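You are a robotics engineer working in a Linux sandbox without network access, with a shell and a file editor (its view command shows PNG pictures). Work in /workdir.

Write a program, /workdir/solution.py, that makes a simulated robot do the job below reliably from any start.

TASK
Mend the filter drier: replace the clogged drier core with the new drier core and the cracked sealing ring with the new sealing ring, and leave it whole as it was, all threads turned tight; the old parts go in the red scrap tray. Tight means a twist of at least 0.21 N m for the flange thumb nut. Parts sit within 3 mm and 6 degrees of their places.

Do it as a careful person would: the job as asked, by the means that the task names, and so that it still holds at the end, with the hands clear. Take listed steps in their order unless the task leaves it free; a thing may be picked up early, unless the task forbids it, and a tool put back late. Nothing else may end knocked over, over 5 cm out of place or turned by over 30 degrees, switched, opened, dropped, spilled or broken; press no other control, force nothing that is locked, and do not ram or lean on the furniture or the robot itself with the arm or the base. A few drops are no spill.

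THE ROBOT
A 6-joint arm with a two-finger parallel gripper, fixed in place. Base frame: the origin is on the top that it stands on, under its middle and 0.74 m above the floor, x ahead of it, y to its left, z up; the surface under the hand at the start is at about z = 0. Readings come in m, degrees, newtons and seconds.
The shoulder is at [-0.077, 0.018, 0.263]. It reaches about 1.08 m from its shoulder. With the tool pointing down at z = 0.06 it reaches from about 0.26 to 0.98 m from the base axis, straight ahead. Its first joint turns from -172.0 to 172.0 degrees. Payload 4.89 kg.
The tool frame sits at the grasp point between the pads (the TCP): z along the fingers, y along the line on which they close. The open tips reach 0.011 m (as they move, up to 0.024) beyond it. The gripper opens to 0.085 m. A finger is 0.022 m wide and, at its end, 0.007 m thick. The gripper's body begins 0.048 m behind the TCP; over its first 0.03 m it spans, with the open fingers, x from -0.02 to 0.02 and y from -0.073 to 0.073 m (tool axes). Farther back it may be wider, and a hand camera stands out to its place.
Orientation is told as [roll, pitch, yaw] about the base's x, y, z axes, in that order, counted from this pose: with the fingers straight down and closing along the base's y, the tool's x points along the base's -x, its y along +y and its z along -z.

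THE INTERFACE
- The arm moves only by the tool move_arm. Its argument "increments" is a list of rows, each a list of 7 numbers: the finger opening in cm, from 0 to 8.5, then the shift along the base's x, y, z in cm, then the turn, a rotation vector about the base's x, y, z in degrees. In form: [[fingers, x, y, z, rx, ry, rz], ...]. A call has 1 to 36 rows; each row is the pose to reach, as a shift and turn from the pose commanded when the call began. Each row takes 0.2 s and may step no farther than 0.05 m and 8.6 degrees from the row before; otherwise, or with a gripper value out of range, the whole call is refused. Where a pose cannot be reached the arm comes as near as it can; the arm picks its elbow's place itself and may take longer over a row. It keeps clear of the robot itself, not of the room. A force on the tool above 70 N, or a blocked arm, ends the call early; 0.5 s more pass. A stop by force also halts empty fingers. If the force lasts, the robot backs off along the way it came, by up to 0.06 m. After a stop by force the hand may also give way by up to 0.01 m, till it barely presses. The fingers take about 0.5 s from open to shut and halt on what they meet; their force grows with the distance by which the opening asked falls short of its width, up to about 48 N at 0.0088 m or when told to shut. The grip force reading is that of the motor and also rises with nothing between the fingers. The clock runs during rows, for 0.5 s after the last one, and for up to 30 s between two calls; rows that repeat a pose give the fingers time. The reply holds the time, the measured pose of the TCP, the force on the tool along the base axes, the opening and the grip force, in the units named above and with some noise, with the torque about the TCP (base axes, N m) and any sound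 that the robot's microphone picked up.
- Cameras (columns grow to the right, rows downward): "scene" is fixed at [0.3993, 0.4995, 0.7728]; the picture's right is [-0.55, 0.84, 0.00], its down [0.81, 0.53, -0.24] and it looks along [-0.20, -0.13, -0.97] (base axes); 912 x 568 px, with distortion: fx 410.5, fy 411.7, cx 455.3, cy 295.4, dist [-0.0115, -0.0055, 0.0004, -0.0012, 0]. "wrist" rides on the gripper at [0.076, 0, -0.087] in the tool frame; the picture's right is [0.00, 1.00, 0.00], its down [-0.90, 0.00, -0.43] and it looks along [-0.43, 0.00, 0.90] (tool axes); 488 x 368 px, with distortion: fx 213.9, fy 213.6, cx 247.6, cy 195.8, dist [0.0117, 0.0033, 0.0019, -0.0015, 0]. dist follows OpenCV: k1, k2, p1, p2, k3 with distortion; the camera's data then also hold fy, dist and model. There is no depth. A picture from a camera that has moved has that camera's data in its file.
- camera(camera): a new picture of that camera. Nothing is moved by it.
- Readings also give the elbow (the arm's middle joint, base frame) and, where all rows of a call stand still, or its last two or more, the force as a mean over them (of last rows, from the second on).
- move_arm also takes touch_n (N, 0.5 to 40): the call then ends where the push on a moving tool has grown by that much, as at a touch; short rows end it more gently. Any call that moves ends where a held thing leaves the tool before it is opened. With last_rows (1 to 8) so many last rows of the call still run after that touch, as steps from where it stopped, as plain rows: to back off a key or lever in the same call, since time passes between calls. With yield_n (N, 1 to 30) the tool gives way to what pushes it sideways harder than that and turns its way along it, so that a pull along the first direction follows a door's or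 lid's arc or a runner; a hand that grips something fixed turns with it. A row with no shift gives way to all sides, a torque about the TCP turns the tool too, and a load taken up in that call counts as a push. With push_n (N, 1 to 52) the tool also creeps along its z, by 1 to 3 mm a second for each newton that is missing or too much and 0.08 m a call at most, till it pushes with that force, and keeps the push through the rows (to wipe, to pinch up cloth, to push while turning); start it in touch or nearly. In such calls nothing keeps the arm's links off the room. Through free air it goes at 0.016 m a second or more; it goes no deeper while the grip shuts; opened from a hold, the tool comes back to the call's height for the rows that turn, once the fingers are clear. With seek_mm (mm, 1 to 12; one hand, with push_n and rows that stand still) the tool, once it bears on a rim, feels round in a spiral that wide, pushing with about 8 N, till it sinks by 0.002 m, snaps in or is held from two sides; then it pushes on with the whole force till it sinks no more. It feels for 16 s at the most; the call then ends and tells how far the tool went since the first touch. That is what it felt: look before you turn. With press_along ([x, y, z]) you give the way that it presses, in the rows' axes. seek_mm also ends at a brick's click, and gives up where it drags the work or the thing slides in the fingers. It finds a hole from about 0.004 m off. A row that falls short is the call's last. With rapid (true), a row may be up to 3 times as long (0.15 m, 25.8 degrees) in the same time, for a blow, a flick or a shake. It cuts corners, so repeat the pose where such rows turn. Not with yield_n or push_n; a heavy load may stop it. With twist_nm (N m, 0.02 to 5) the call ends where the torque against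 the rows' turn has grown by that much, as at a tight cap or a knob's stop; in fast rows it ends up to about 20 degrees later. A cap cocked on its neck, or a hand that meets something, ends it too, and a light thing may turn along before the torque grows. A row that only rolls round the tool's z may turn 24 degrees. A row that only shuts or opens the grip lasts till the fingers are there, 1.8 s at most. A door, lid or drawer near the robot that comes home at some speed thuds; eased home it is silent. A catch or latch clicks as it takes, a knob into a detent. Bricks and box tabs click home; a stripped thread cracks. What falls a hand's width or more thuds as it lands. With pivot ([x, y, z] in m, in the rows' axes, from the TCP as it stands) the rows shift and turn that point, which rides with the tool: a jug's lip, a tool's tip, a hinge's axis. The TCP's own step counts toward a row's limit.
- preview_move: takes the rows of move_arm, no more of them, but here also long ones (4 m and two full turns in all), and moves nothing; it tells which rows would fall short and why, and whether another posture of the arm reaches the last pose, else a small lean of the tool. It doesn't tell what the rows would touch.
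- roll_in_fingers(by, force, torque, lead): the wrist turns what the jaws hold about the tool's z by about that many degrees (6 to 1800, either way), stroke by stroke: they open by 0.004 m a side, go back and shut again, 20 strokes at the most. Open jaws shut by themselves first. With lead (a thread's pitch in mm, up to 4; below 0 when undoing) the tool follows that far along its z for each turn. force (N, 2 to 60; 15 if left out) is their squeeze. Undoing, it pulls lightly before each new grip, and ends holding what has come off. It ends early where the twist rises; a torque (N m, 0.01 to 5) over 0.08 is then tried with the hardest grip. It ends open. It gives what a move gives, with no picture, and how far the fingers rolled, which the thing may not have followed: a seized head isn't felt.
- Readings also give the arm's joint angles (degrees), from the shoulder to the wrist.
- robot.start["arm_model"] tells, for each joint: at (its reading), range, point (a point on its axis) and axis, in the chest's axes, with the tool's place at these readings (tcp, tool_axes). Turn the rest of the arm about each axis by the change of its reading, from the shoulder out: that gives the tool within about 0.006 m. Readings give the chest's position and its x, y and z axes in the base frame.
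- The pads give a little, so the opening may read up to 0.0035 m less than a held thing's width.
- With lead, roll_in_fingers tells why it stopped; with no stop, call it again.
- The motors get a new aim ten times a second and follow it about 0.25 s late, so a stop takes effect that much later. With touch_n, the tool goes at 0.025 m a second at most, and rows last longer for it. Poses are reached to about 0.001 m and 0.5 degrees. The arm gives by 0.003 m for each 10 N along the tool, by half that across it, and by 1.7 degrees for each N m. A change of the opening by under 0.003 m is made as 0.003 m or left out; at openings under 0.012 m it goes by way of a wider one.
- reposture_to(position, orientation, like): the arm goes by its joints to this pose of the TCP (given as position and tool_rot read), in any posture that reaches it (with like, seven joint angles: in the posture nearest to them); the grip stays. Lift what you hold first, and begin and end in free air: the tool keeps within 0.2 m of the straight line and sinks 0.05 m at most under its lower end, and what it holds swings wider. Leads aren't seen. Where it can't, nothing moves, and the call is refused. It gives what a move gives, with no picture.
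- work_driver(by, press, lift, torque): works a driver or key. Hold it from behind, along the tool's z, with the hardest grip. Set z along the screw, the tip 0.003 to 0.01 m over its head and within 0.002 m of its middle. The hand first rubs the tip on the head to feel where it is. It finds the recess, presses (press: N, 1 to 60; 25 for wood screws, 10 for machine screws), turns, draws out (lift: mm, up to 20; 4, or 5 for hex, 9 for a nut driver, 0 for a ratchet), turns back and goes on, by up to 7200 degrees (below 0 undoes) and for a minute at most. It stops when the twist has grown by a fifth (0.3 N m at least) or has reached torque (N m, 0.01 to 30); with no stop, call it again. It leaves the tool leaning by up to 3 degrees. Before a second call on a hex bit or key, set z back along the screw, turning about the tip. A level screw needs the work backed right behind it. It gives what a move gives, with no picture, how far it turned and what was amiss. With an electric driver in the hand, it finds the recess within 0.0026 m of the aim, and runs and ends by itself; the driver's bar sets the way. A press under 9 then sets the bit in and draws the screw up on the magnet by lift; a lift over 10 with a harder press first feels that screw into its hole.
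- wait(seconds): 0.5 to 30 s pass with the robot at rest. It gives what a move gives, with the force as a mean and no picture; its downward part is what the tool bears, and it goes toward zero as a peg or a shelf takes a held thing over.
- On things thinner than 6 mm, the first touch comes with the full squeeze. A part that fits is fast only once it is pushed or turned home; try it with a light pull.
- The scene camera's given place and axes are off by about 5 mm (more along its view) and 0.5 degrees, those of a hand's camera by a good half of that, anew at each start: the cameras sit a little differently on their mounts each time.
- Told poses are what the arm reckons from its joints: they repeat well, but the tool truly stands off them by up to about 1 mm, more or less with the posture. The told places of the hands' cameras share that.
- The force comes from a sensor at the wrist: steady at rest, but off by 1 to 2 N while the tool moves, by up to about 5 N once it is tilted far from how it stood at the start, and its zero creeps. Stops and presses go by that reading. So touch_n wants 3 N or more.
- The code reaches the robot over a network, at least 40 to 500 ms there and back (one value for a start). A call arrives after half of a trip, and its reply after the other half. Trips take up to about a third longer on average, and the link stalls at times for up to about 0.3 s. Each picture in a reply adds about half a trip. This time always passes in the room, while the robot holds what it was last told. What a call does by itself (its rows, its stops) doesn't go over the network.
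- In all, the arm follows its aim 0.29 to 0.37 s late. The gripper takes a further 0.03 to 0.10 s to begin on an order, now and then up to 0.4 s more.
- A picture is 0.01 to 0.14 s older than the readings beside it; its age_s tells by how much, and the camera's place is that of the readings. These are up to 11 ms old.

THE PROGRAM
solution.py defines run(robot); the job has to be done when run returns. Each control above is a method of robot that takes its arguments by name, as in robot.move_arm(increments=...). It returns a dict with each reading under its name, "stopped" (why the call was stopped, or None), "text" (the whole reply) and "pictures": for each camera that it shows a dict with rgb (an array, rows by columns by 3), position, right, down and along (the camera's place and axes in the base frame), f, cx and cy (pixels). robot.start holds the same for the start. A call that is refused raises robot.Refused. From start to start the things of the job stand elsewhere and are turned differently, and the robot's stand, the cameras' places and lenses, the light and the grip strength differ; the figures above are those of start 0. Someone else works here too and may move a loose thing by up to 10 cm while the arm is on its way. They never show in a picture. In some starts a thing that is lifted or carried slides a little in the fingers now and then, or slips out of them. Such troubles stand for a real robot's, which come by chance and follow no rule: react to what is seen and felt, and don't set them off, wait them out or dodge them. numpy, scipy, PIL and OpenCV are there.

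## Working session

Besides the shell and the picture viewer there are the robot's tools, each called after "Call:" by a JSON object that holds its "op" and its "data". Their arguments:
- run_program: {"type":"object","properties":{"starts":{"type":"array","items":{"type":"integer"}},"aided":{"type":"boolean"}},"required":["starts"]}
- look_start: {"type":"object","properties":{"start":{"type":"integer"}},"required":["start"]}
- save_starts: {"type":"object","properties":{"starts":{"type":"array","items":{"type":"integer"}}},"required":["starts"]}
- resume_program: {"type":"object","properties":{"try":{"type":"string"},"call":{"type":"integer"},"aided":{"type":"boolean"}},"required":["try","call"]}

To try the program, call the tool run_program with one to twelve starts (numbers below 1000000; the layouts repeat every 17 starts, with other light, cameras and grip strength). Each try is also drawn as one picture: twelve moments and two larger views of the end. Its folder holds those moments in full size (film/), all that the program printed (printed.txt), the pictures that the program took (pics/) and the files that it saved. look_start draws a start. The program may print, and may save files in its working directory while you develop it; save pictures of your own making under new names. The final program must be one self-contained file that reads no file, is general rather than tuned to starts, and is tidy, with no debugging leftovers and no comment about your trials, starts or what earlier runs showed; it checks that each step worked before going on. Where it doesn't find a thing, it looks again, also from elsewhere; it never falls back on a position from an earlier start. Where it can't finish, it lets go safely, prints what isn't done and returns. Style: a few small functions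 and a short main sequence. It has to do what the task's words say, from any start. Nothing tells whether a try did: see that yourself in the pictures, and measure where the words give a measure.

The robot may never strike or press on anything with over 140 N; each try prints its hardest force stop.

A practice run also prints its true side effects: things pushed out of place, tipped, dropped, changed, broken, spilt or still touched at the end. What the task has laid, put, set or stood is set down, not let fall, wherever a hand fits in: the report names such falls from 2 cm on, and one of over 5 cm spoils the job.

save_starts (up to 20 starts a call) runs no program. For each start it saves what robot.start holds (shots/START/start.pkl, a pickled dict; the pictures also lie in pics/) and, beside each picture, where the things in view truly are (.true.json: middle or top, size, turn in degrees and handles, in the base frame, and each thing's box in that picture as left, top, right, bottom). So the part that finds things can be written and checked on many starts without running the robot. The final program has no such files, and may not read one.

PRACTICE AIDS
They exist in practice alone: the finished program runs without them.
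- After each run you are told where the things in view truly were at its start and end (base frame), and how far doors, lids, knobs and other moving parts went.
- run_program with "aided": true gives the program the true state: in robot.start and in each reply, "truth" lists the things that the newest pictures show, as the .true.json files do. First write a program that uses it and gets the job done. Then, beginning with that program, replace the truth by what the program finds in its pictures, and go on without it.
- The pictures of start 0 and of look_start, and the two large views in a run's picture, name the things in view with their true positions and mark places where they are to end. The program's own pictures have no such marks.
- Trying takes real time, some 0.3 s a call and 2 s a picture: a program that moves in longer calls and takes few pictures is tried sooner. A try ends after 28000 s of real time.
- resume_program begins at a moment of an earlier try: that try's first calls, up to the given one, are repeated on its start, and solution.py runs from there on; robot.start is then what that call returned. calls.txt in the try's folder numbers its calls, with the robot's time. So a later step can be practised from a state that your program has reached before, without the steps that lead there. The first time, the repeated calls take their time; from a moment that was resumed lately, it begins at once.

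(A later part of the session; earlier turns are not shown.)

Call:
{"op": "run_program", "data": {"starts": [520,521,522,523,524,525,526,527,528,529], "aided": true}}

```text
start 520: the program ran to its end; ended at 1189 s after 358 calls; force stops 0; side effects: none; picture: runs/050_start520/film.png
truly, at the start (base frame, m): new drier core middle [0.46, -0.487, 0.038], turned 164.0 degrees; new sealing ring middle [0.414, -0.334, 0.004], turned -111.0 degrees; drier shell middle [0.28, -0.59, 0.103], turned -90.0 degrees; flange thumb nut middle [0.28, -0.534, 0.058], turned -90.0 degrees; flange thumb nut middle [0.28, -0.646, 0.058], turned -90.0 degrees; scrap top [0.28, -0.85, 0.004], turned -90.0 degrees; drier leaflet middle [0.644, -0.59, 0.243], turned -90.0 degrees
truly, at the end (base frame, m): drier shell middle [0.28, -0.591, 0.103], turned -90.0 degrees; flange thumb nut middle [0.28, -0.534, 0.058], turned 74.0 degrees; flange thumb nut middle [0.28, -0.646, 0.058], turned -55.0 degrees; clogged drier core middle [0.28, -0.878, 0.042], turned -95.0 degrees; cracked sealing ring middle [0.282, -0.807, 0.008], turned -89.0 degrees; scrap top [0.28, -0.85, 0.004], turned -90.0 degrees; drier leaflet middle [0.644, -0.59, 0.243], turned -90.0 degrees; red scrap tray middle [0.28, -0.85, 0.015], turned -90.0 degrees
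Trying again: the thumb nut slipped.
Trying again: the shell slipped.
Trying again: the clogged core slipped.
Trying again: the new ring has moved.
Trying again: the new ring slipped.
Trying again: the new ring was not gripped.
Done: the drier is mended and the old parts are in the tray.

start 521: the program ran to its end; ended at 2439 s after 890 calls; force stops 0; side effects: none; picture: runs/050_start521/film.png
truly, at the start (base frame, m): new drier core middle [0.449, 0.035, 0.038], turned -163.0 degrees; new sealing ring middle [0.517, -0.395, 0.004], turned 1.0 degrees; drier shell middle [0.615, -0.219, 0.103], turned -45.0 degrees; flange thumb nut middle [0.576, -0.179, 0.058], turned -45.0 degrees; flange thumb nut middle [0.655, -0.259, 0.058], turned -45.0 degrees; cracked sealing ring middle [0.615, -0.219, 0.04], turned -45.0 degrees; scrap top [0.799, -0.403, 0.004], turned -45.0 degrees; drier leaflet middle [0.872, 0.038, 0.243], turned -45.0 degrees
truly, at the end (base frame, m): new sealing ring middle [0.615, -0.219, 0.04], turned 0.0 degrees; drier shell middle [0.613, -0.215, 0.108], turned -45.0 degrees; flange thumb nut middle [0.568, 0.0, 0.008], turned -175.0 degrees; flange thumb nut middle [0.654, -0.258, 0.067], turned 128.0 degrees; clogged drier core middle [0.826, -0.429, 0.042], turned -46.0 degrees; cracked sealing ring middle [0.669, -0.27, 0.048], turned -53.0 degrees; scrap top [0.799, -0.403, 0.004], turned -45.0 degrees; red scrap tray middle [0.799, -0.403, 0.015], turned -45.0 degrees; drier leaflet middle [0.872, 0.038, 0.243], turned -45.0 degrees
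Trying again: the thumb nut slipped.
Trying again: the shell slipped.
Trying again: the cracked ring slipped.
Trying again: the cracked ring has moved.
Trying again: the cracked ring has moved.
Trying again: the cracked ring has moved.
Trying again: the cracked ring has moved.
Trying again: the cracked ring has moved.
Trying again: the cracked ring has moved.
Trying again: the cracked ring has moved.
Trying again: the cracked ring has moved.
Trying again: the cracked ring has moved.
Trying again: the cracked ring has moved.
Trying again: the cracked ring has moved.
Trying again: the cracked ring has moved.
Trying again: the cracked ring has moved.
Trying again: the cracked ring has moved.
Trying again: the cracked ring has moved.
Trying again: the new ring is not in its seat.
Trying again: the new ring is not in its seat.
Trying again: the shell does not go onto its studs.
Trying again: the shell does not go onto its studs.
Trying again: the thumb nut slipped.
Trying again: the thumb nut had to be put right.
Stopped: the nut does not get tight.
Not done: scrap the cracked ring, tighten the far nut, tighten the near nut.

start 522: the program ran to its end; ended at 1481 s after 572 calls; force stops 0; side effects: none; picture: runs/050_start522/film.png
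truly, at the start (base frame, m): new drier core middle [0.012, 0.477, 0.038], turned -160.0 degrees; new sealing ring middle [0.291, 0.524, 0.004], turned 2.0 degrees; drier shell middle [0.17, 0.54, 0.103], turned 90.0 degrees; flange thumb nut middle [0.17, 0.484, 0.058], turned 90.0 degrees; flange thumb nut middle [0.17, 0.596, 0.058], turned 90.0 degrees; scrap top [0.17, 0.8, 0.004], turned 90.0 degrees
truly, at the end (base frame, m): drier shell middle [0.171, 0.54, 0.103], turned 90.0 degrees; flange thumb nut middle [0.17, 0.484, 0.058], turned -111.0 degrees; flange thumb nut middle [0.17, 0.596, 0.058], turned -58.0 degrees; clogged drier core middle [0.169, 0.838, 0.042], turned 90.0 degrees; cracked sealing ring middle [0.167, 0.762, 0.008], turned -94.0 degrees; scrap top [0.17, 0.8, 0.004], turned 90.0 degrees; drier leaflet middle [-0.194, 0.54, 0.243], turned 90.0 degrees; red scrap tray middle [0.17, 0.8, 0.015], turned 90.0 degrees
Trying again: the thumb nut slipped.
Trying again: the shell slipped.
Trying again: the hand did not get to [0.451 0.346 0.091].
Trying again: the cracked ring slipped.
Trying again: the cracked ring was not gripped.
Trying again: the cracked ring was not gripped.
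Trying again: the cracked ring was not gripped.
Trying again: the cracked ring was not gripped.
Trying again: the cracked ring had to be put right.
Trying again: the new core slipped.
Trying again: the shell had to be put right.
Done: the drier is mended and the old parts are in the tray.

start 523: the program ran to its end; ended at 1136 s after 361 calls; force stops 0; side effects: none; picture: runs/050_start523/film.png
truly, at the start (base frame, m): new drier core middle [0.271, -0.395, 0.038], turned -151.0 degrees; new sealing ring middle [0.111, -0.59, 0.004], turned 174.0 degrees; drier shell middle [0.28, -0.59, 0.103], turned -90.0 degrees; flange thumb nut middle [0.28, -0.534, 0.058], turned -90.0 degrees; flange thumb nut middle [0.28, -0.646, 0.058], turned -90.0 degrees; scrap top [0.28, -0.85, 0.004], turned -90.0 degrees; red scrap tray middle [0.28, -0.85, 0.015], turned -90.0 degrees; drier leaflet middle [0.644, -0.59, 0.243], turned -90.0 degrees
truly, at the end (base frame, m): drier shell middle [0.28, -0.59, 0.103], turned -90.0 degrees; flange thumb nut middle [0.28, -0.534, 0.058], turned -28.0 degrees; flange thumb nut middle [0.28, -0.646, 0.058], turned -25.0 degrees; clogged drier core middle [0.283, -0.878, 0.042], turned -52.0 degrees; cracked sealing ring middle [0.282, -0.808, 0.008], turned -116.0 degrees; scrap top [0.28, -0.85, 0.004], turned -90.0 degrees; drier leaflet middle [0.644, -0.59, 0.243], turned -90.0 degrees; red scrap tray middle [0.28, -0.85, 0.015], turned -90.0 degrees
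Trying again: the clogged core slipped.
Trying again: the cracked ring slipped.
Trying again: the cracked ring had to be put right.
Done: the drier is mended and the old parts are in the tray.

start 524: the program ran to its end; ended at 1360 s after 579 calls; force stops 0; side effects: none; picture: runs/050_start524/film.png
truly, at the start (base frame, m): new drier core middle [0.266, 0.396, 0.038], turned 37.0 degrees; new sealing ring middle [0.169, 0.33, 0.004], turned -84.0 degrees; drier shell middle [0.17, 0.49, 0.103], turned 90.0 degrees; flange thumb nut middle [0.17, 0.434, 0.058], turned 90.0 degrees; flange thumb nut middle [0.17, 0.546, 0.058], turned 90.0 degrees; scrap top [0.17, 0.75, 0.004], turned 90.0 degrees
truly, at the end (base frame, m): new drier core middle [0.266, 0.396, 0.038], turned 37.0 degrees; new sealing ring middle [0.17, 0.33, 0.004], turned -84.0 degrees; drier shell middle [0.35, 0.531, 0.059], turned 90.0 degrees; flange thumb nut middle [0.176, 0.324, 0.014], turned -167.0 degrees; flange thumb nut middle [0.1, 0.609, 0.008], turned -127.0 degrees; clogged drier core middle [0.169, 0.786, 0.042], turned 90.0 degrees; cracked sealing ring middle [0.169, 0.711, 0.008], turned 90.0 degrees; scrap top [0.17, 0.75, 0.004], turned 90.0 degrees; red scrap tray middle [0.17, 0.75, 0.015], turned 90.0 degrees
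Trying again: the thumb nut slipped.
Trying again: the cracked ring slipped.
Trying again: the hand did not get to [0.149 0.337 0.048].
Trying again: the hand did not get to [0.149 0.337 0.048].
Trying again: the hand did not get to [0.149 0.337 0.048].
Trying again: the new ring was not gripped.
Trying again: the new ring was not gripped.
Trying again: the new ring was not gripped.
Trying again: the new ring was not gripped.
Trying again: the new ring was not gripped.
Trying again: the new ring was not gripped.
Trying again: the new ring was not gripped.
Trying again: the new ring was not gripped.
Trying again: the new ring was not gripped.
Trying again: the new ring was not gripped.
Trying again: the new ring was not gripped.
Trying again: the new ring was not gripped.
Trying again: the new ring was not gripped.
Stopped: no try to fit the new ring worked.
Not done: fit the new ring, fit the new core, fit the shell, tighten the far nut, tighten the near nut.

start 525: the program ran to its end; ended at 1204 s after 376 calls; force stops 0; side effects: none; picture: runs/050_start525/film.png
truly, at the start (base frame, m): new drier core middle [0.354, 0.277, 0.038], turned 43.0 degrees; new sealing ring middle [0.269, 0.319, 0.004], turned 20.0 degrees; drier shell middle [0.502, 0.333, 0.103], turned 45.0 degrees; flange thumb nut middle [0.462, 0.293, 0.058], turned 45.0 degrees; flange thumb nut middle [0.541, 0.372, 0.058], turned 45.0 degrees; scrap top [0.686, 0.516, 0.004], turned 45.0 degrees
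truly, at the end (base frame, m): drier shell middle [0.503, 0.333, 0.103], turned 45.0 degrees; flange thumb nut middle [0.462, 0.293, 0.058], turned -112.0 degrees; flange thumb nut middle [0.541, 0.372, 0.058], turned -108.0 degrees; clogged drier core middle [0.711, 0.544, 0.042], turned -14.0 degrees; cracked sealing ring middle [0.658, 0.492, 0.008], turned 45.0 degrees; scrap top [0.687, 0.518, 0.004], turned 46.0 degrees; drier leaflet middle [0.245, 0.59, 0.243], turned 45.0 degrees; red scrap tray middle [0.687, 0.518, 0.015], turned 46.0 degrees
Trying again: the shell slipped.
Trying again: the clogged core slipped.
Trying again: the clogged core had to be put right.
Trying again: the cracked ring slipped.
Trying again: the thumb nut slipped.
Done: the drier is mended and the old parts are in the tray.

start 526: the program ran to its end; ended at 983 s after 430 calls; force stops 0; side effects: none; picture: runs/050_start526/film.png
truly, at the start (base frame, m): new drier core middle [0.333, -0.414, 0.038], turned -4.0 degrees; new sealing ring middle [0.412, -0.725, 0.004], turned 127.0 degrees; drier shell middle [0.28, -0.59, 0.103], turned -90.0 degrees; flange thumb nut middle [0.28, -0.534, 0.058], turned -90.0 degrees; flange thumb nut middle [0.28, -0.646, 0.058], turned -90.0 degrees; scrap top [0.28, -0.85, 0.004], turned -90.0 degrees
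truly, at the end (base frame, m): new drier core middle [0.281, -0.59, 0.084], turned 2.0 degrees; new sealing ring middle [0.28, -0.59, 0.04], turned 132.0 degrees; drier shell middle [0.202, -0.594, 0.059], turned -90.0 degrees; flange thumb nut middle [0.221, -0.46, 0.008], turned 141.0 degrees; flange thumb nut middle [0.208, -0.71, 0.008], turned 40.0 degrees; clogged drier core middle [0.281, -0.877, 0.042], turned -90.0 degrees; cracked sealing ring middle [0.278, -0.811, 0.008], turned -87.0 degrees; scrap top [0.28, -0.85, 0.004], turned -90.0 degrees; drier leaflet middle [0.644, -0.59, 0.243], turned -90.0 degrees; red scrap tray middle [0.28, -0.85, 0.015], turned -90.0 degrees
Trying again: the cracked ring slipped.
Trying again: the new ring slipped.
Trying again: the new core slipped.
Trying again: the shell slipped.
Trying again: the shell was not gripped.
Trying again: the shell was not gripped.
Trying again: the shell was not gripped.
Trying again: the shell was not gripped.
Trying again: the shell was not gripped.
Trying again: the shell was not gripped.
Trying again: the shell was not gripped.
Trying again: the shell was not gripped.
Trying again: the shell was not gripped.
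Trying again: the shell was not gripped.
Trying again: the shell was not gripped.
Trying again: the shell was not gripped.
Trying again: the shell was not gripped.
Trying again: the shell was not gripped.
Trying again: the shell was not gripped.
Stopped: no try to fit the shell worked.
Not done: fit the shell, tighten the far nut, tighten the near nut.

start 527: the program ran to its end; ended at 1129 s after 391 calls; force stops 0; side effects: none; picture: runs/050_start527/film.png
truly, at the start (base frame, m): new drier core middle [0.262, 0.361, 0.038], turned 111.0 degrees; new sealing ring middle [0.019, 0.611, 0.004], turned 176.0 degrees; drier shell middle [0.17, 0.59, 0.103], turned 90.0 degrees; flange thumb nut middle [0.17, 0.534, 0.058], turned 90.0 degrees; flange thumb nut middle [0.17, 0.646, 0.058], turned 90.0 degrees; scrap top [0.17, 0.85, 0.004], turned 90.0 degrees; drier leaflet middle [-0.194, 0.59, 0.243], turned 90.0 degrees
truly, at the end (base frame, m): drier shell middle [0.17, 0.59, 0.103], turned 90.0 degrees; flange thumb nut middle [0.17, 0.534, 0.058], turned 90.0 degrees; flange thumb nut middle [0.17, 0.646, 0.058], turned -106.0 degrees; clogged drier core middle [0.17, 0.889, 0.042], turned 90.0 degrees; cracked sealing ring middle [0.169, 0.811, 0.008], turned 90.0 degrees; scrap top [0.17, 0.85, 0.004], turned 90.0 degrees; drier leaflet middle [-0.194, 0.59, 0.243], turned 90.0 degrees; red scrap tray middle [0.17, 0.85, 0.015], turned 90.0 degrees
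Trying again: the thumb nut slipped.
Trying again: the shell slipped.
Trying again: the shell slipped.
Trying again: the cracked ring slipped.
Trying again: the new core slipped.
Trying again: the new core had to be put right.
Done: the drier is mended and the old parts are in the tray.

start 528: the program ran to its end; ended at 1148 s after 372 calls; force stops 0; side effects: none; picture: runs/050_start528/film.png
truly, at the start (base frame, m): new drier core middle [0.113, 0.394, 0.038], turned 25.0 degrees; new sealing ring middle [0.175, 0.665, 0.004], turned 100.0 degrees; drier shell middle [0.22, 0.54, 0.103], turned 90.0 degrees; flange thumb nut middle [0.22, 0.484, 0.058], turned 90.0 degrees; flange thumb nut middle [0.22, 0.596, 0.058], turned 90.0 degrees; scrap top [0.22, 0.8, 0.004], turned 90.0 degrees; drier leaflet middle [-0.144, 0.54, 0.243], turned 90.0 degrees
truly, at the end (base frame, m): drier shell middle [0.221, 0.541, 0.103], turned 90.0 degrees; flange thumb nut middle [0.22, 0.484, 0.058], turned -32.0 degrees; flange thumb nut middle [0.22, 0.596, 0.058], turned 66.0 degrees; clogged drier core middle [0.22, 0.839, 0.042], turned 89.0 degrees; cracked sealing ring middle [0.223, 0.759, 0.008], turned 90.0 degrees; scrap top [0.22, 0.8, 0.004], turned 90.0 degrees; drier leaflet middle [-0.144, 0.54, 0.243], turned 90.0 degrees; red scrap tray middle [0.22, 0.8, 0.015], turned 90.0 degrees
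Trying again: the clogged core slipped.
Trying again: the cracked ring slipped.
Trying again: the shell has moved.
Trying again: the thumb nut slipped.
Trying again: the thumb nut slipped.
Done: the drier is mended and the old parts are in the tray.

start 529: the program ran to its end; ended at 1815 s after 809 calls; force stops 0; side effects: fd scrap was pushed out of place; fd seal old was dropped, not set down; picture: runs/050_start529/film.png
truly, at the start (base frame, m): new drier core middle [0.11, 0.72, 0.038], turned 1.0 degrees; new sealing ring middle [0.31, 0.449, 0.004], turned -85.0 degrees; drier shell middle [0.22, 0.59, 0.103], turned 90.0 degrees; flange thumb nut middle [0.22, 0.534, 0.058], turned 90.0 degrees; flange thumb nut middle [0.22, 0.646, 0.058], turned 90.0 degrees; scrap top [0.22, 0.85, 0.004], turned 90.0 degrees; drier leaflet middle [-0.144, 0.59, 0.243], turned 90.0 degrees
truly, at the end (base frame, m): new drier core middle [0.012, 0.66, 0.038], turned 8.0 degrees; new sealing ring middle [0.22, 0.59, 0.04], turned -86.0 degrees; drier shell middle [0.4, 0.592, 0.059], turned 91.0 degrees; flange thumb nut middle [0.161, 0.459, 0.008], turned -130.0 degrees; flange thumb nut middle [0.225, 0.737, 0.008], turned -133.0 degrees; clogged drier core middle [0.227, 0.79, 0.019], turned 83.0 degrees; cracked sealing ring middle [0.169, 0.466, 0.013], turned 11.0 degrees; scrap top [0.11, 0.712, 0.004], turned 90.0 degrees; drier leaflet middle [-0.144, 0.59, 0.243], turned 90.0 degrees; red scrap tray middle [0.11, 0.712, 0.015], turned 90.0 degrees
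Trying again: the thumb nut slipped.
Trying again: the clogged core slipped.
Trying again: the cracked ring slipped.
Trying again: the cracked ring was not gripped.
Trying again: the cracked ring was not gripped.
Trying again: the cracked ring was not gripped.
Trying again: the cracked ring was not gripped.
Trying again: the cracked ring was not gripped.
Trying again: the cracked ring was not gripped.
Trying again: the cracked ring slipped.
Trying again: the cracked ring was not gripped.
Trying again: the cracked ring was not gripped.
Trying again: the cracked ring was not gripped.
Trying again: the cracked ring was not gripped.
Trying again: the cracked ring was not gripped.
Trying again: the cracked ring was not gripped.
Trying again: the cracked ring was not gripped.
Trying again: the cracked ring was not gripped.
Trying again: the hand did not get to [0.047 0.662 0.115].
Trying again: the hand did not get to [0.047 0.662 0.115].
Trying again: the new core was not gripped.
Trying again: the new core was not gripped.
Trying again: the new core was not gripped.
Trying again: the new core was not gripped.
Trying again: the new core was not gripped.
Trying again: the new core was not gripped.
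Trying again: the new core was not gripped.
Trying again: the new core was not gripped.
Trying again: the new core was not gripped.
Trying again: the new core was not gripped.
Trying again: the new core was not gripped.
Trying again: the new core was not gripped.
Trying again: the new core was not gripped.
Trying again: the new core was not gripped.
Stopped: no try to fit the new core worked.
Not done: scrap the cracked ring, fit the new core, fit the shell, tighten the far nut, tighten the near nut.
```

```bash
cd /workdir && cat dev/lf.py dev/lg.sh dev/sheet.py dev/spy.py; grep -n '!!!' runs/050_start52{1,4,6,9}/log.txt
```

```text
"""lf.py RUN START REGEX [lo hi]: log lines in the drier's frame"""
import sys,glob,pickle,numpy as np,re
sys.path.insert(0,'dev')
import prog as P
run=f'runs/{sys.argv[1]}_start{sys.argv[2]}'; lo,hi=map(int,sys.argv[4:6] or (0,9999))
s=pickle.load(open(sorted(glob.glob(f'{run}/state*.pk'))[0],'rb')); b=P.Bench(s['middle'],s['yaw'])
f=lambda q:','.join('%d'%round(x) for x in 1000*np.array([(q-b.middle)@b.along,(q-b.middle)@b.across,q[2]]))
n=0; prev=None
for l in open(run+'/log.txt').read().split('\n'):
    m=re.match(r'(\d+) (\S+) t\d+ (\[.*?\]) (\S+) F (\[.*?\]) Tz \S+ (w\S+ f\S+)',l)
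    if m: n=int(m[1])
    if not(lo<=n<=hi and re.search(sys.argv[3],l)): continue
    if not m: print(l.replace('Trying again: the ','')[:70]); continue
    p=np.array(eval(m[3]))/1000; y=float(m[4]); T=[]
    for name,o,t in re.findall(r"\('(\w+)', (\[.*?\]), (\d+)\)",l):
        o=np.array(eval(o))/1000; T.append(f"{name}({f(p+o[0]*P.heading(y)+o[1]*P.heading(y+90)+o[2]*P.UP)} t{min(int(t),180-int(t))})")
    print(n,'/'.join(x[:8] for x in m[2].split('/')[-3:]),f(p),'y%d'%round((y-b.yaw+180)%360-180),'F'+m[5].replace(' ',''),m[6],*T,'STOP'*('stopped' in l))
#!/bin/bash
# lg.sh run start pattern before after width
grep -E "$3" -B${4:-0} -A${5:-0} runs/$1*_start$2/log.txt | sed -e "s/stopped in row \([0-9]*\): the \([a-z]* [a-z]*\)[^']*/STOP \1 \2/; s/, /,/g; s/\.0\([],]\)/\1/g; s/'//g" | cut -c1-${6:-190}
import sys, glob
from PIL import Image, ImageDraw
run, lo, hi = sys.argv[1], int(sys.argv[2]), int(sys.argv[3])
cols = int(sys.argv[4]) if len(sys.argv) > 4 else 4
fs=sorted(glob.glob(f'runs/{run}/pics/*wrist.png'), key=lambda f:int(f.split('/')[-1].split('_')[0]))
fs=[f for f in fs if lo<=int(f.split('/')[-1].split('_')[0])<=hi]
W=1464//cols; H=W*368//488
im=Image.new('RGB',(W*cols,H*((len(fs)+cols-1)//cols)))
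for i,f in enumerate(fs):
    p=Image.open(f).resize((W,H)); ImageDraw.Draw(p).text((5,5),f.split('/')[-1][:-10],fill=(0,0,255))
    im.paste(p,(W*(i%cols),H*(i//cols)))
im.save('/tmp/m.png'); print(im.size, len(fs))


# ======== development harness
import builtins, pickle, sys, traceback
_log=open('log.txt','w')
def log(*a): builtins.print(*a,file=_log,flush=True)
def print(*a): builtins.print(*a); log('>>>',*a)
def _stack():
    f=sys._getframe(2); n=[]
    while f:
        c=f.f_code.co_name
        if c=='run': break
        if c not in('send','reach','carry_out','_run','look','look_from','<listcomp>','<genexpr>','<lambda>'): n.append(c)
        f=f.f_back
    return n[::-1]
class Spy:
    def __init__(s,robot): s.r=robot; s.start=robot.start; s.Refused=robot.Refused; s.n=0; s.k=0; s.state=robot.start
    def move_arm(s,**kw):
        r=s.state=s.r.move_arm(**kw); s.n+=1; p=np.array(r['position'])
        ex=[l[:90] for l in r['text'].split('\n') if l.split(':')[0] not in ('clock','position','tool_rot','contact_force','ft_torque','width','gripper_force','joint angles','elbow','chest position','chest axes',"joints allow a turn about the tool's z of",'mean force','stops so far')]
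        R=Rotation.from_euler('xyz',r['tool_rot'],True).inv()
        t=[(a['name'].split()[-1],np.round(R.apply(np.array(a['centre'])-p)*1000).astype(int).tolist(),a['tilt']) for a in r.get('truth',[]) if 'centre' in a and np.linalg.norm((np.array(a['centre'])-p)*[1,1,.6])<.036]
        log(s.n,'/'.join(_stack()),'t%.0f'%r['clock'],np.round(p*1000,1).tolist(),'%.0f'%r['tool_rot'][2],'F',np.round(r.get('mean force',r['contact_force'])).astype(int).tolist(),'Tz',r['ft_torque'][2],'w%.1f f%.0f'%(r['width']*1000,r['gripper_force']),t or '',ex or '')
        return r
    def wait(s,**kw):
        r=s.state=s.r.wait(**kw); s.n+=1; log(s.n,'wait'); return r
    def camera(s,camera):
        r=s.r.camera(camera=camera); s.n+=1; st=_stack(); tag=st[-1]
        fr=sys._getframe(1).f_locals.get('self')
        pickle.dump({'pic':dict(r['pictures'][camera]),'pos':s.state['position'],'rot':s.state['tool_rot'],'w':s.state['width'],'truth':r.get('truth'),'tag':'/'.join(st),'mount':getattr(fr,'mount',None)},open(f'p{s.n:03d}_{tag}.pkl','wb'))
        log(s.n,'SHOT','/'.join(st)); return r
_survey=survey
def survey(arm,bench,*a,**k):
    _survey(arm,bench,*a,**k)
    log('   seen',[(t.part.name,np.round(t.place*1000).astype(int).tolist(),'LIES'*t.lies) for t in bench.loose],'tray',np.round(bench.tray[0]*1000),bench.tray[1],'missing',[p.name for p in ALL_PARTS-Counter(t.part for t in bench.fixed+bench.loose)])
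_find=find_drier
def find_drier(arm):
    b=_find(arm); log('   drier',b.middle,b.yaw,arm.mount); return b
_carry=carry_out
def carry_out(arm,bench,step):
    T=lambda L:[(t.part.name,t.place.tolist(),t.yaw) for t in L]
    name=step.name
    pickle.dump(dict(n=arm.robot.n,mount=arm.mount,opening=arm.opening,middle=bench.middle,yaw=bench.yaw,fixed=T(bench.fixed),nut_places=bench.nut_places,turns=bench.turns,step=name),open('state_%03d.pk'%arm.robot.n,'wb'))
    log('=== step',name,'call',arm.robot.n); return _carry(arm,bench,step)
_run=run
def run(robot):
    try: _run(Spy(robot))
    except Exception: print('CRASH',traceback.format_exc())
def truth(arm,name,near=None):
    arm.robot.r.camera(camera='scene') if 0 else None
    c=[a for a in arm.robot.state.get('truth',[]) if a['name']==name]
    return min(c,key=lambda a:apart(a['centre'],arm.position if near is None else near)) if c else None
runs/050_start521/log.txt:44:!!! dropping thumb nut at [ 544. -148.   99.]
runs/050_start521/log.txt:98:!!! dropping shell at [ 615. -219.  166.]
runs/050_start521/log.txt:155:!!! dropping cracked ring at [ 695. -297.  121.]
runs/050_start521/log.txt:851:!!! dropping thumb nut at [ 614. -328.  120.]
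runs/050_start524/log.txt:50:!!! dropping thumb nut at [171. 390. 120.]
runs/050_start524/log.txt:181:!!! dropping cracked ring at [171. 490.  81.]
runs/050_start526/log.txt:183:!!! dropping new ring at [ 362. -697.  121.]
runs/050_start526/log.txt:224:!!! dropping new core at [ 333. -413.   87.]
runs/050_start526/log.txt:268:!!! dropping shell at [ 240. -592.  229.]
runs/050_start529/log.txt:81:!!! dropping thumb nut at [221. 668.  99.]
runs/050_start529/log.txt:117:!!! dropping clogged core at [221. 590. 120.]
runs/050_start529/log.txt:400:!!! dropping cracked ring at [101. 609. 131.]
```

```bash
cd /workdir && python3 dev/lf.py 050 521 . 150 200 | cut -c1-150; echo ----; grep -n 'seen' runs/050_start521/log.txt | sed -n 7,10p | cut -c1-330
```

```text
150 survey/travel/move 160,1,329 y90 F[1,1,0] w59.5 f0 
151 SHOT survey/survey
152 survey/travel/move -1,-150,331 y90 F[0,1,0] w59.5 f0 
153 SHOT survey/survey
   seen [('thumb nut', [568, 1, 0], ''), ('thumb nut', [665, -354, 0],
154 scrap_ri/pick_up/fingers 0,-150,331 y90 F[1,1,0] w19.7 f0 
155 look_clo/travel/move 93,-6,200 y80 F[0,1,0] w19.7 f0 
156 look_clo/travel/move 93,-7,134 y80 F[0,1,0] w19.7 f0 
157 SHOT scrap_ring/pick_up/look_closer
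158 pick_up/travel/move 92,-11,134 y70 F[0,1,0] w19.7 f0 
159 pick_up/travel/move 92,-11,83 y70 F[1,1,0] w19.7 f0 ring(71,-4,41 t21) 
160 SHOT scrap_ring/pick_up
>>> cracked ring has moved.
161 let_go/release/fingers 92,-11,83 y70 F[0,1,0] w19.7 f0 ring(71,-4,41 t21) 
162 let_go/rise/move 92,-12,201 y70 F[0,1,0] w19.7 f0 
163 let_go/fingers 92,-12,201 y70 F[1,1,0] w59.5 f0 
164 survey/travel/move -1,-30,330 y90 F[0,1,0] w59.5 f0 
165 SHOT survey/survey
166 survey/travel/move 0,1,330 y0 F[0,0,0] w59.5 f0 
167 survey/travel/move 0,29,330 y-90 F[0,1,0] w59.5 f0 
168 SHOT survey/survey
169 survey/travel/move -160,0,330 y-90 F[0,1,0] w59.5 f0 
170 SHOT survey/survey
171 survey/travel/move 160,-1,330 y-90 F[0,1,0] w59.5 f0 
172 SHOT survey/survey
173 survey/travel/move 80,-75,330 y0 F[1,1,0] w59.5 f0 
174 survey/travel/move 0,-150,330 y90 F[0,0,0] w59.5 f0 
175 SHOT survey/survey
   seen [('thumb nut', [664, -354, 0], ''), ('thumb nut', [566, 1, 0],
176 scrap_ri/pick_up/fingers 0,-149,330 y90 F[0,0,0] w19.7 f0 
177 look_clo/travel/move 92,-13,200 y70 F[0,1,0] w19.7 f0 
178 look_clo/travel/move 92,-14,119 y70 F[0,1,0] w19.7 f0 
179 SHOT scrap_ring/pick_up/look_closer
180 look_clo/travel/move 92,-14,119 y70 F[0,1,0] w19.7 f0 
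181 SHOT scrap_ring/pick_up/look_closer
182 look_clo/travel/move 93,-10,119 y-100 F[0,0,0] w19.7 f0 
183 SHOT scrap_ring/pick_up/look_closer
184 pick_up/travel/move 88,-17,119 y60 F[0,0,0] w19.7 f0 
185 pick_up/travel/move 87,-18,84 y60 F[0,1,0] w19.7 f0 ring(71,-4,41 t21) 
186 SHOT scrap_ring/pick_up
>>> cracked ring has moved.
187 let_go/release/fingers 87,-18,84 y60 F[0,1,0] w19.7 f0 ring(71,-4,41 t21) 
188 let_go/rise/move 87,-18,200 y60 F[0,1,0] w19.7 f0 
189 let_go/fingers 87,-17,200 y60 F[0,1,-1] w59.5 f0 
190 survey/travel/move 0,-30,330 y90 F[1,1,0] w59.5 f0 
191 SHOT survey/survey
192 survey/travel/move 0,0,330 y0 F[0,1,0] w59.5 f0 
193 survey/travel/move 1,30,330 y-90 F[0,0,0] w59.5 f0 
194 SHOT survey/survey
195 survey/travel/move -160,0,330 y-90 F[0,1,0] w59.5 f0 
196 SHOT survey/survey
197 survey/travel/move 160,0,331 y-90 F[0,1,-1] w59.5 f0 
198 SHOT survey/survey
199 survey/travel/move 80,-75,330 y0 F[0,1,-1] w59.5 f0 
200 survey/travel/move -1,-150,330 y90 F[0,1,0] w59.5 f0 
201 SHOT survey/survey
   seen [('thumb nut', [614, -331, 0], ''), ('thumb nut', [566, 0, 0],
----
141:127 scrap_core/scrap/seen_at/fingers t513 [825.0, -429.5, 145.1] -45 F [0, 1, 0] Tz 0.0 w65.5 f0  
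142:128 SHOT scrap_core/scrap/seen_at
146:   seen [('thumb nut', [568, 1, 0], ''), ('thumb nut', [665, -354, 0], ''), ('shell', [440, -261, 0], ''), ('new core', [450, 36, 0], ''), ('new ring', [516, -395, 0], '')] tray [ 799. -401.    0.] 135 missing []
172:   seen [('thumb nut', [568, 1, 0], ''), ('thumb nut', [665, -354, 0], ''), ('new core', [450, 35, 0], ''), ('new ring', [517, -395, 0], ''), ('shell', [615, -219, 44], ''), ('cracked ring', [663, -270, 36], '')] tray [ 800. -400.    0.] 135 missing []
```

```bash
cd /workdir && python3 dev/lf.py 050 529 . 100 175 | cut -c1-150; grep -n 'seen' runs/050_start529/log.txt | sed -n 5,10p | cut -c1-380
```

```text
100 take/grip_on_/fingers 0,30,330 y-90 F[0,1,0] w60.4 f0 
101 grip_on_/travel/move 0,0,200 y0 F[-1,0,0] w60.4 f0 
102 grip_on_/travel/move 0,0,146 y0 F[-1,0,0] w60.4 f0 
103 grip_on_/grip/feel 0,0,102 y0 F[-1,0,1] w60.4 f0 core(0,1,84 t0) 
104 grip_on_/grip/fingers 0,0,102 y0 F[-1,0,1] w36.9 f43 core(0,0,84 t0) 
!!! dropping clogged core at [221. 590. 120.]
105 scrap_co/draw_off/feel 1,0,129 y0 F[-1,0,-1] w46.4 f0 core(1,1,84 t0) 
>>> clogged core slipped.
106 let_go/release/fingers 1,0,129 y0 F[-1,0,-1] w46.4 f0 core(1,1,84 t0) 
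107 let_go/rise/move 0,0,200 y0 F[0,0,-1] w46.4 f0 
108 let_go/fingers 0,0,200 y0 F[0,1,-1] w60.4 f0 
109 survey/travel/move 1,-30,330 y90 F[0,0,0] w60.4 f0 
110 SHOT survey/survey
111 survey/travel/move 0,1,329 y0 F[0,0,0] w60.4 f0 
112 survey/travel/move -1,30,330 y-90 F[0,0,0] w60.4 f0 
113 SHOT survey/survey
   seen [('thumb nut', [229, 749, 0], ''), ('thumb nut', [163, 458, 0]
114 take/grip_on_/fingers -1,29,330 y-90 F[-1,0,0] w60.4 f0 
115 grip_on_/travel/move 0,-1,200 y0 F[-1,0,0] w60.4 f0 
116 grip_on_/travel/move 1,-1,146 y0 F[-1,0,0] w60.4 f0 
117 grip_on_/grip/feel 1,-1,102 y0 F[0,0,0] w60.4 f0 core(1,1,84 t0) 
118 grip_on_/grip/fingers 1,-1,102 y0 F[-1,0,0] w36.9 f43 core(1,-1,84 t0) 
119 scrap_co/draw_off/feel 1,-1,134 y0 F[0,0,-2] w36.9 f44 core(1,-1,114 t0) 
120 travel/rise/move 1,0,149 y0 F[-1,0,-2] w36.9 f44 core(0,0,130 t0) 
121 scrap/travel/move 300,0,150 y0 F[-1,1,-2] w36.9 f44 core(300,1,131 t0) 
122 scrap/travel/move 301,0,116 y0 F[-1,0,-1] w36.9 f44 core(300,1,97 t1) 
123 SHOT scrap_core/scrap
124 scrap/set_down/feel 301,0,60 y0 F[-1,0,1] w36.9 f44 core(301,0,42 t0) STOP
125 set_down/release/fingers 301,0,60 y0 F[-1,0,1] w60.4 f0 core(301,0,42 t0) 
126 set_down/rise/move 301,1,129 y0 F[0,0,-1] w60.4 f0 
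127 scrap/seen_at/move 300,0,145 y0 F[0,0,-1] w60.4 f0 
128 scrap/seen_at/fingers 301,0,145 y0 F[0,0,0] w65.4 f0 
129 SHOT scrap_core/scrap/seen_at
130 travel/rise/move 301,0,200 y0 F[-1,1,0] w65.4 f0 
131 survey/travel/move 0,30,330 y-90 F[-1,0,0] w65.4 f0 
132 SHOT survey/survey
   seen [('thumb nut', [227, 749, 0], ''), ('thumb nut', [162, 458, 0]
=== step scrap the cracked ring call 132
133 scrap_ri/grip_on_/fingers 0,31,330 y-90 F[0,0,0] w65.4 f0 
134 grip_on_/travel/move 0,0,200 y0 F[0,1,0] w65.4 f0 
135 grip_on_/travel/move 0,0,77 y0 F[0,0,0] w65.4 f0 ring(0,1,40 t0) 
136 grip_on_/grip/feel 0,0,56 y0 F[-1,1,0] w65.4 f0 ring(0,1,40 t0) 
137 grip_on_/grip/fingers 0,0,57 y0 F[-1,0,1] w55.1 f44 ring(0,0,40 t0) 
138 scrap_ri/move 0,0,105 y0 F[0,0,-1] w28.5 f23 ring(0,0,83 t0) 
139 travel/rise/move 0,0,120 y0 F[0,1,0] w28.5 f24 ring(1,0,98 t0) 
140 scrap/travel/move 198,1,120 y0 F[0,0,0] w23.6 f0 STOP
>>> cracked ring slipped.
141 let_go/release/fingers 198,1,120 y0 F[0,0,0] w23.6 f0 
142 let_go/rise/move 198,1,200 y0 F[-1,1,-1] w23.6 f0 
143 let_go/fingers 198,1,200 y0 F[-1,1,-1] w60.8 f0 
144 survey/travel/move 0,29,330 y-90 F[0,1,0] w60.8 f0 
145 SHOT survey/survey
146 survey/travel/move 0,0,330 y0 F[-1,0,0] w60.8 f0 
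147 survey/travel/move 0,-30,330 y90 F[-1,1,0] w60.8 f0 
148 SHOT survey/survey
   seen [('thumb nut', [162, 459, 0], ''), ('shell', [388, 592, 0], ''
149 scrap_ri/pick_up/fingers 0,-30,330 y90 F[-1,1,0] w20.9 f0 
150 look_clo/travel/move 145,27,200 y20 F[0,0,0] w20.9 f0 
151 look_clo/travel/move 144,27,83 y20 F[0,0,0] w20.9 f0 
152 SHOT scrap_ring/pick_up/look_closer
153 look_clo/travel/move 141,25,83 y30 F[0,0,0] w20.9 f0 
154 SHOT scrap_ring/pick_up/look_closer
155 look_clo/travel/move 144,28,83 y20 F[0,0,-1] w20.9 f0 
156 SHOT scrap_ring/pick_up/look_closer
157 look_clo/travel/move 145,27,83 y20 F[0,0,0] w20.9 f0 
158 SHOT scrap_ring/pick_up/look_closer
159 pick_up/lay_flat/fingers 145,27,83 y20 F[0,0,0] w85.1 f0 
160 travel/rise/move 144,27,150 y20 F[0,0,-1] w85.1 f0 
161 lay_flat/travel/move 153,5,150 y-102 F[-1,0,0] w85.1 f0 
162 SHOT scrap_ring/pick_up/lay_flat
163 lay_flat/travel/move 153,5,150 y-21 F[-1,0,0] w85.1 f0 
164 SHOT scrap_ring/pick_up/lay_flat
165 lay_flat/travel/move 153,6,150 y58 F[-1,1,0] w85.1 f0 
166 SHOT scrap_ring/pick_up/lay_flat
167 lay_flat/lift_fal/fingers 153,6,150 y58 F[-1,1,0] w65.4 f0 
168 lift_fal/travel/move 146,17,150 y-90 F[-1,1,0] w65.4 f0 
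169 lift_fal/travel/move 145,17,95 y-90 F[-1,0,0] w65.4 f0 
170 lift_fal/grip/feel 145,17,47 y-90 F[0,0,2] w65.4 f0 ring(142,10,22 t40) STOP
>>> cracked ring was not gripped.
171 let_go/release/fingers 145,17,47 y-90 F[0,0,1] w65.4 f0 ring(142,10,22 t40) 
172 let_go/rise/move 145,17,200 y-90 F[0,1,0] w65.4 f0 
173 let_go/fingers 145,17,200 y-90 F[0,1,0] w60.0 f0 
174 survey/travel/move 0,29,331 y-90 F[-1,1,-1] w60.0 f0 
175 SHOT survey/survey
128:   seen [('thumb nut', [229, 749, 0], ''), ('thumb nut', [163, 458, 0], ''), ('new core', [112, 720, 0], ''), ('clogged core', [222, 590, 46], ''), ('new ring', [312, 448, 0], ''), ('shell', [388, 592, 0], '')] tray [219. 855.   0.] 90 missing []
142:127 scrap_core/scrap/seen_at/move t469 [219.9, 890.3, 145.1] 90 F [0, 0, -1] Tz -0.01 w60.4 f0  
143:128 scrap_core/scrap/seen_at/fingers t471 [219.8, 890.4, 145.2] 90 F [0, 0, 0] Tz 0.0 w65.4 f0  
144:129 SHOT scrap_core/scrap/seen_at
148:   seen [('thumb nut', [227, 749, 0], ''), ('thumb nut', [162, 458, 0], ''), ('shell', [388, 592, 0], ''), ('new core', [110, 720, 0], ''), ('new ring', [311, 448, 0], '')] tray [219. 851.   0.] 90 missing []
167:   seen [('thumb nut', [162, 459, 0], ''), ('shell', [388, 592, 0], ''), ('new core', [110, 720, 0], ''), ('new ring', [311, 448, 0], ''), ('cracked ring', [215, 743, 0], ''), ('thumb nut', [229, 749, 0], '')] tray [219. 852.   0.] 90 missing []
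```

```bash
cd /workdir && for r in runs/050_* runs/044_* runs/043_* runs/036_*; do if [ -f $r/log.txt ]; then echo "$r: $(grep -E '!!!|slipped' $r/log.txt | sed -e 's/>>> Trying again: the //; s/!!! dropping \(.*\) at.*/[\1]/; s/ slipped.//' | tr '\n' ';')"; else echo "$r: $(grep slipped $r/printed.txt | sed -e 's/Trying again: the //; s/ slipped.//'| tr '\n' ';')"; fi; done
```

```text
runs/050_start520: [thumb nut];thumb nut;[shell];shell;[clogged core];clogged core;[new ring];new ring;
runs/050_start521: [thumb nut];thumb nut;[shell];shell;[cracked ring];cracked ring;[thumb nut];thumb nut;
runs/050_start522: [thumb nut];thumb nut;[shell];shell;[cracked ring];cracked ring;[new core];new core;
runs/050_start523: [clogged core];clogged core;[cracked ring];cracked ring;
runs/050_start524: [thumb nut];thumb nut;[cracked ring];cracked ring;
runs/050_start525: [shell];shell;[clogged core];clogged core;[cracked ring];cracked ring;[thumb nut];thumb nut;
runs/050_start526: cracked ring;[new ring];new ring;[new core];new core;[shell];shell;
runs/050_start527: [thumb nut];thumb nut;[shell];shell;shell;[cracked ring];cracked ring;[new core];new core;
runs/050_start528: [clogged core];clogged core;[cracked ring];cracked ring;[thumb nut];thumb nut;[thumb nut];thumb nut;
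runs/050_start529: [thumb nut];thumb nut;[clogged core];clogged core;cracked ring;[cracked ring];cracked ring;
runs/044_start1003: 
runs/044_start1004: 
runs/044_start1007: 
runs/043_start1000: 
runs/043_start1001: 
runs/043_start1002: new core;
runs/043_start1003: 
runs/043_start1004: shell;shell;shell;shell;lying shell;shell;
runs/043_start1005: 
runs/043_start1006: 
runs/043_start1007: cracked ring;
runs/043_start1008: 
runs/043_start1009: shell;thumb nut;thumb nut;
runs/043_start1010: thumb nut;thumb nut;
runs/043_start1011: thumb nut;shell;
runs/036_start300: 
runs/036_start301: 
runs/036_start302: 
runs/036_start303: thumb nut;
runs/036_start304: new ring;
runs/036_start305: 
runs/036_start306: 
runs/036_start307: 
runs/036_start308: 
runs/036_start309: 
runs/036_start310: 
runs/036_start311: 
```

```bash
cd /workdir && grep -n 'seen \[' runs/050_start521/log.txt | sed -n 6,12p | cut -c1-300; python3 dev/sheet.py 050_start521 143 160 3
```

```text
146:   seen [('thumb nut', [568, 1, 0], ''), ('thumb nut', [665, -354, 0], ''), ('shell', [440, -261, 0], ''), ('new core', [450, 36, 0], ''), ('new ring', [516, -395, 0], '')] tray [ 799. -401.    0.] 135 missing []
172:   seen [('thumb nut', [568, 1, 0], ''), ('thumb nut', [665, -354, 0], ''), ('new core', [450, 35, 0], ''), ('new ring', [517, -395, 0], ''), ('shell', [615, -219, 44], ''), ('cracked ring', [663, -270, 36], '')] tray [ 800. -400.    0.] 135 missing []
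196:   seen [('thumb nut', [664, -354, 0], ''), ('thumb nut', [566, 1, 0], ''), ('new core', [448, 36, 0], ''), ('new ring', [515, -396, 0], ''), ('shell', [409, -251, 0], ''), ('cracked ring', [661, -272, 36], '')] tray [ 798. -401.    0.] 135 missing []
224:   seen [('thumb nut', [614, -331, 0], ''), ('thumb nut', [566, 0, 0], ''), ('new core', [448, 36, 0], ''), ('new ring', [515, -396, 0], ''), ('shell', [409, -251, 0], ''), ('cracked ring', [660, -272, 36], '')] tray [ 798. -402.    0.] 135 missing []
252:   seen [('thumb nut', [614, -331, 0], ''), ('thumb nut', [567, 1, 0], ''), ('new core', [448, 35, 0], ''), ('new ring', [515, -395, 0], ''), ('shell', [450, -250, 0], ''), ('cracked ring', [660, -271, 36], '')] tray [ 797. -400.    0.] 135 missing []
282:   seen [('thumb nut', [614, -331, 0], ''), ('thumb nut', [567, 0, 0], ''), ('new core', [448, 36, 0], ''), ('new ring', [515, -396, 0], ''), ('shell', [409, -251, 0], ''), ('cracked ring', [661, -272, 36], '')] tray [ 798. -402.    0.] 135 missing []
310:   seen [('thumb nut', [614, -331, 0], ''), ('thumb nut', [567, 1, 0], ''), ('new core', [448, 36, 0], ''), ('new ring', [515, -395, 0], ''), ('shell', [409, -251, 0], ''), ('cracked ring', [661, -272, 36], '')] tray [ 798. -401.    0.] 135 missing []
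(1464, 368) 3
```

View /tmp/m.png

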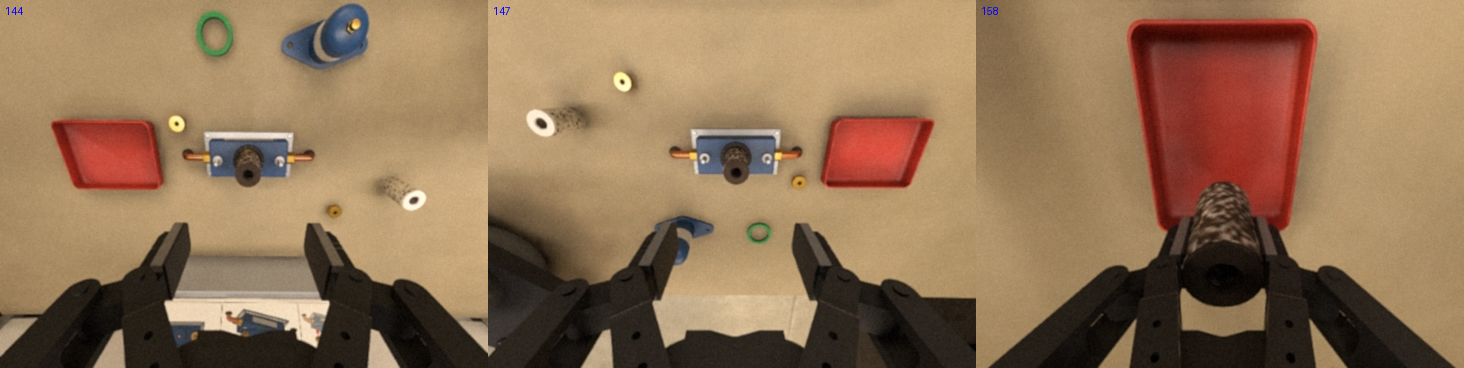

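```bash
cd /workdir && python3 dev/lf.py 050 529 'grip/|draw_off|park|>>>|!!!' 175 520 | cut -c1-130 | head -60
```

```text
200 lift_fal/grip/feel 146,14,41 y-30 F[0,0,1] w85.1 f0 nut(158,-8,8 t0) ring(142,9,22 t40) STOP
>>> cracked ring was not gripped.
234 lift_fal/grip/feel 147,16,47 y90 F[-1,1,0] w65.7 f0 nut(158,-8,8 t0) ring(143,10,21 t39) STOP
>>> cracked ring was not gripped.
264 lift_fal/grip/feel 151,17,50 y90 F[0,1,0] w65.4 f0 ring(143,10,21 t39) STOP
>>> cracked ring was not gripped.
298 lift_fal/grip/feel 146,16,48 y90 F[-1,0,0] w65.4 f0 nut(158,-8,9 t0) ring(143,10,21 t39) STOP
>>> cracked ring was not gripped.
328 lift_fal/grip/feel 142,12,26 y-20 F[-1,0,0] w65.4 f0 nut(158,-8,8 t0) ring(143,10,20 t39) 
329 lift_fal/grip/fingers 143,12,27 y-20 F[1,2,0] w24.7 f0 nut(164,-5,8 t0) ring(151,14,28 t89) 
>>> cracked ring was not gripped.
365 lift_fal/grip/feel 150,26,27 y90 F[-1,0,0] w85.1 f0 nut(164,-5,8 t0) ring(151,14,28 t90) 
366 lift_fal/grip/fingers 150,27,28 y90 F[-1,0,4] w30.8 f26 nut(147,-4,8 t0) ring(149,15,28 t90) 
367 lift_fal/draw_off/feel 150,26,56 y90 F[-1,0,-4] w31.2 f25 ring(148,14,55 t90) 
368 travel/rise/move 150,26,131 y90 F[-1,0,-3] w31.9 f31 ring(148,13,131 t90) 
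!!! dropping cracked ring at [101. 609. 131.]
369 park/travel/move 20,120,132 y100 F[0,0,-1] w41.4 f4 ring(21,108,120 t73) 
>>> cracked ring slipped.
385 pick_up/grip/feel -119,28,42 y10 F[-2,-1,0] w20.5 f0 ring(-123,52,13 t20) STOP
>>> cracked ring was not gripped.
401 pick_up/grip/feel -119,28,42 y10 F[-2,0,0] w20.5 f0 ring(-124,53,14 t20) STOP
>>> cracked ring was not gripped.
418 pick_up/grip/feel -118,28,42 y10 F[-2,0,-1] w20.1 f0 ring(-123,52,12 t20) STOP
>>> cracked ring was not gripped.
434 pick_up/grip/feel -120,29,39 y10 F[-2,0,-1] w20.1 f0 ring(-124,53,13 t20) STOP
>>> cracked ring was not gripped.
450 pick_up/grip/feel -118,28,42 y10 F[-2,0,0] w20.5 f0 ring(-124,52,13 t20) STOP
>>> cracked ring was not gripped.
466 pick_up/grip/feel -118,28,42 y10 F[-2,0,0] w20.1 f0 ring(-124,53,13 t20) STOP
>>> cracked ring was not gripped.
482 pick_up/grip/feel -119,28,41 y10 F[-2,0,-1] w20.5 f0 ring(-123,52,13 t20) STOP
>>> cracked ring was not gripped.
498 pick_up/grip/feel -119,27,42 y10 F[-1,0,1] w20.5 f0 ring(-124,53,14 t20) STOP
>>> cracked ring was not gripped.
514 pick_up/grip/feel -142,-113,29 y0 F[-1,1,0] w20.5 f0 ring(-141,-89,4 t0) 
515 pick_up/grip/fingers -142,-113,29 y0 F[-1,1,0] w9.9 f27 ring(-141,-90,4 t0) 
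```

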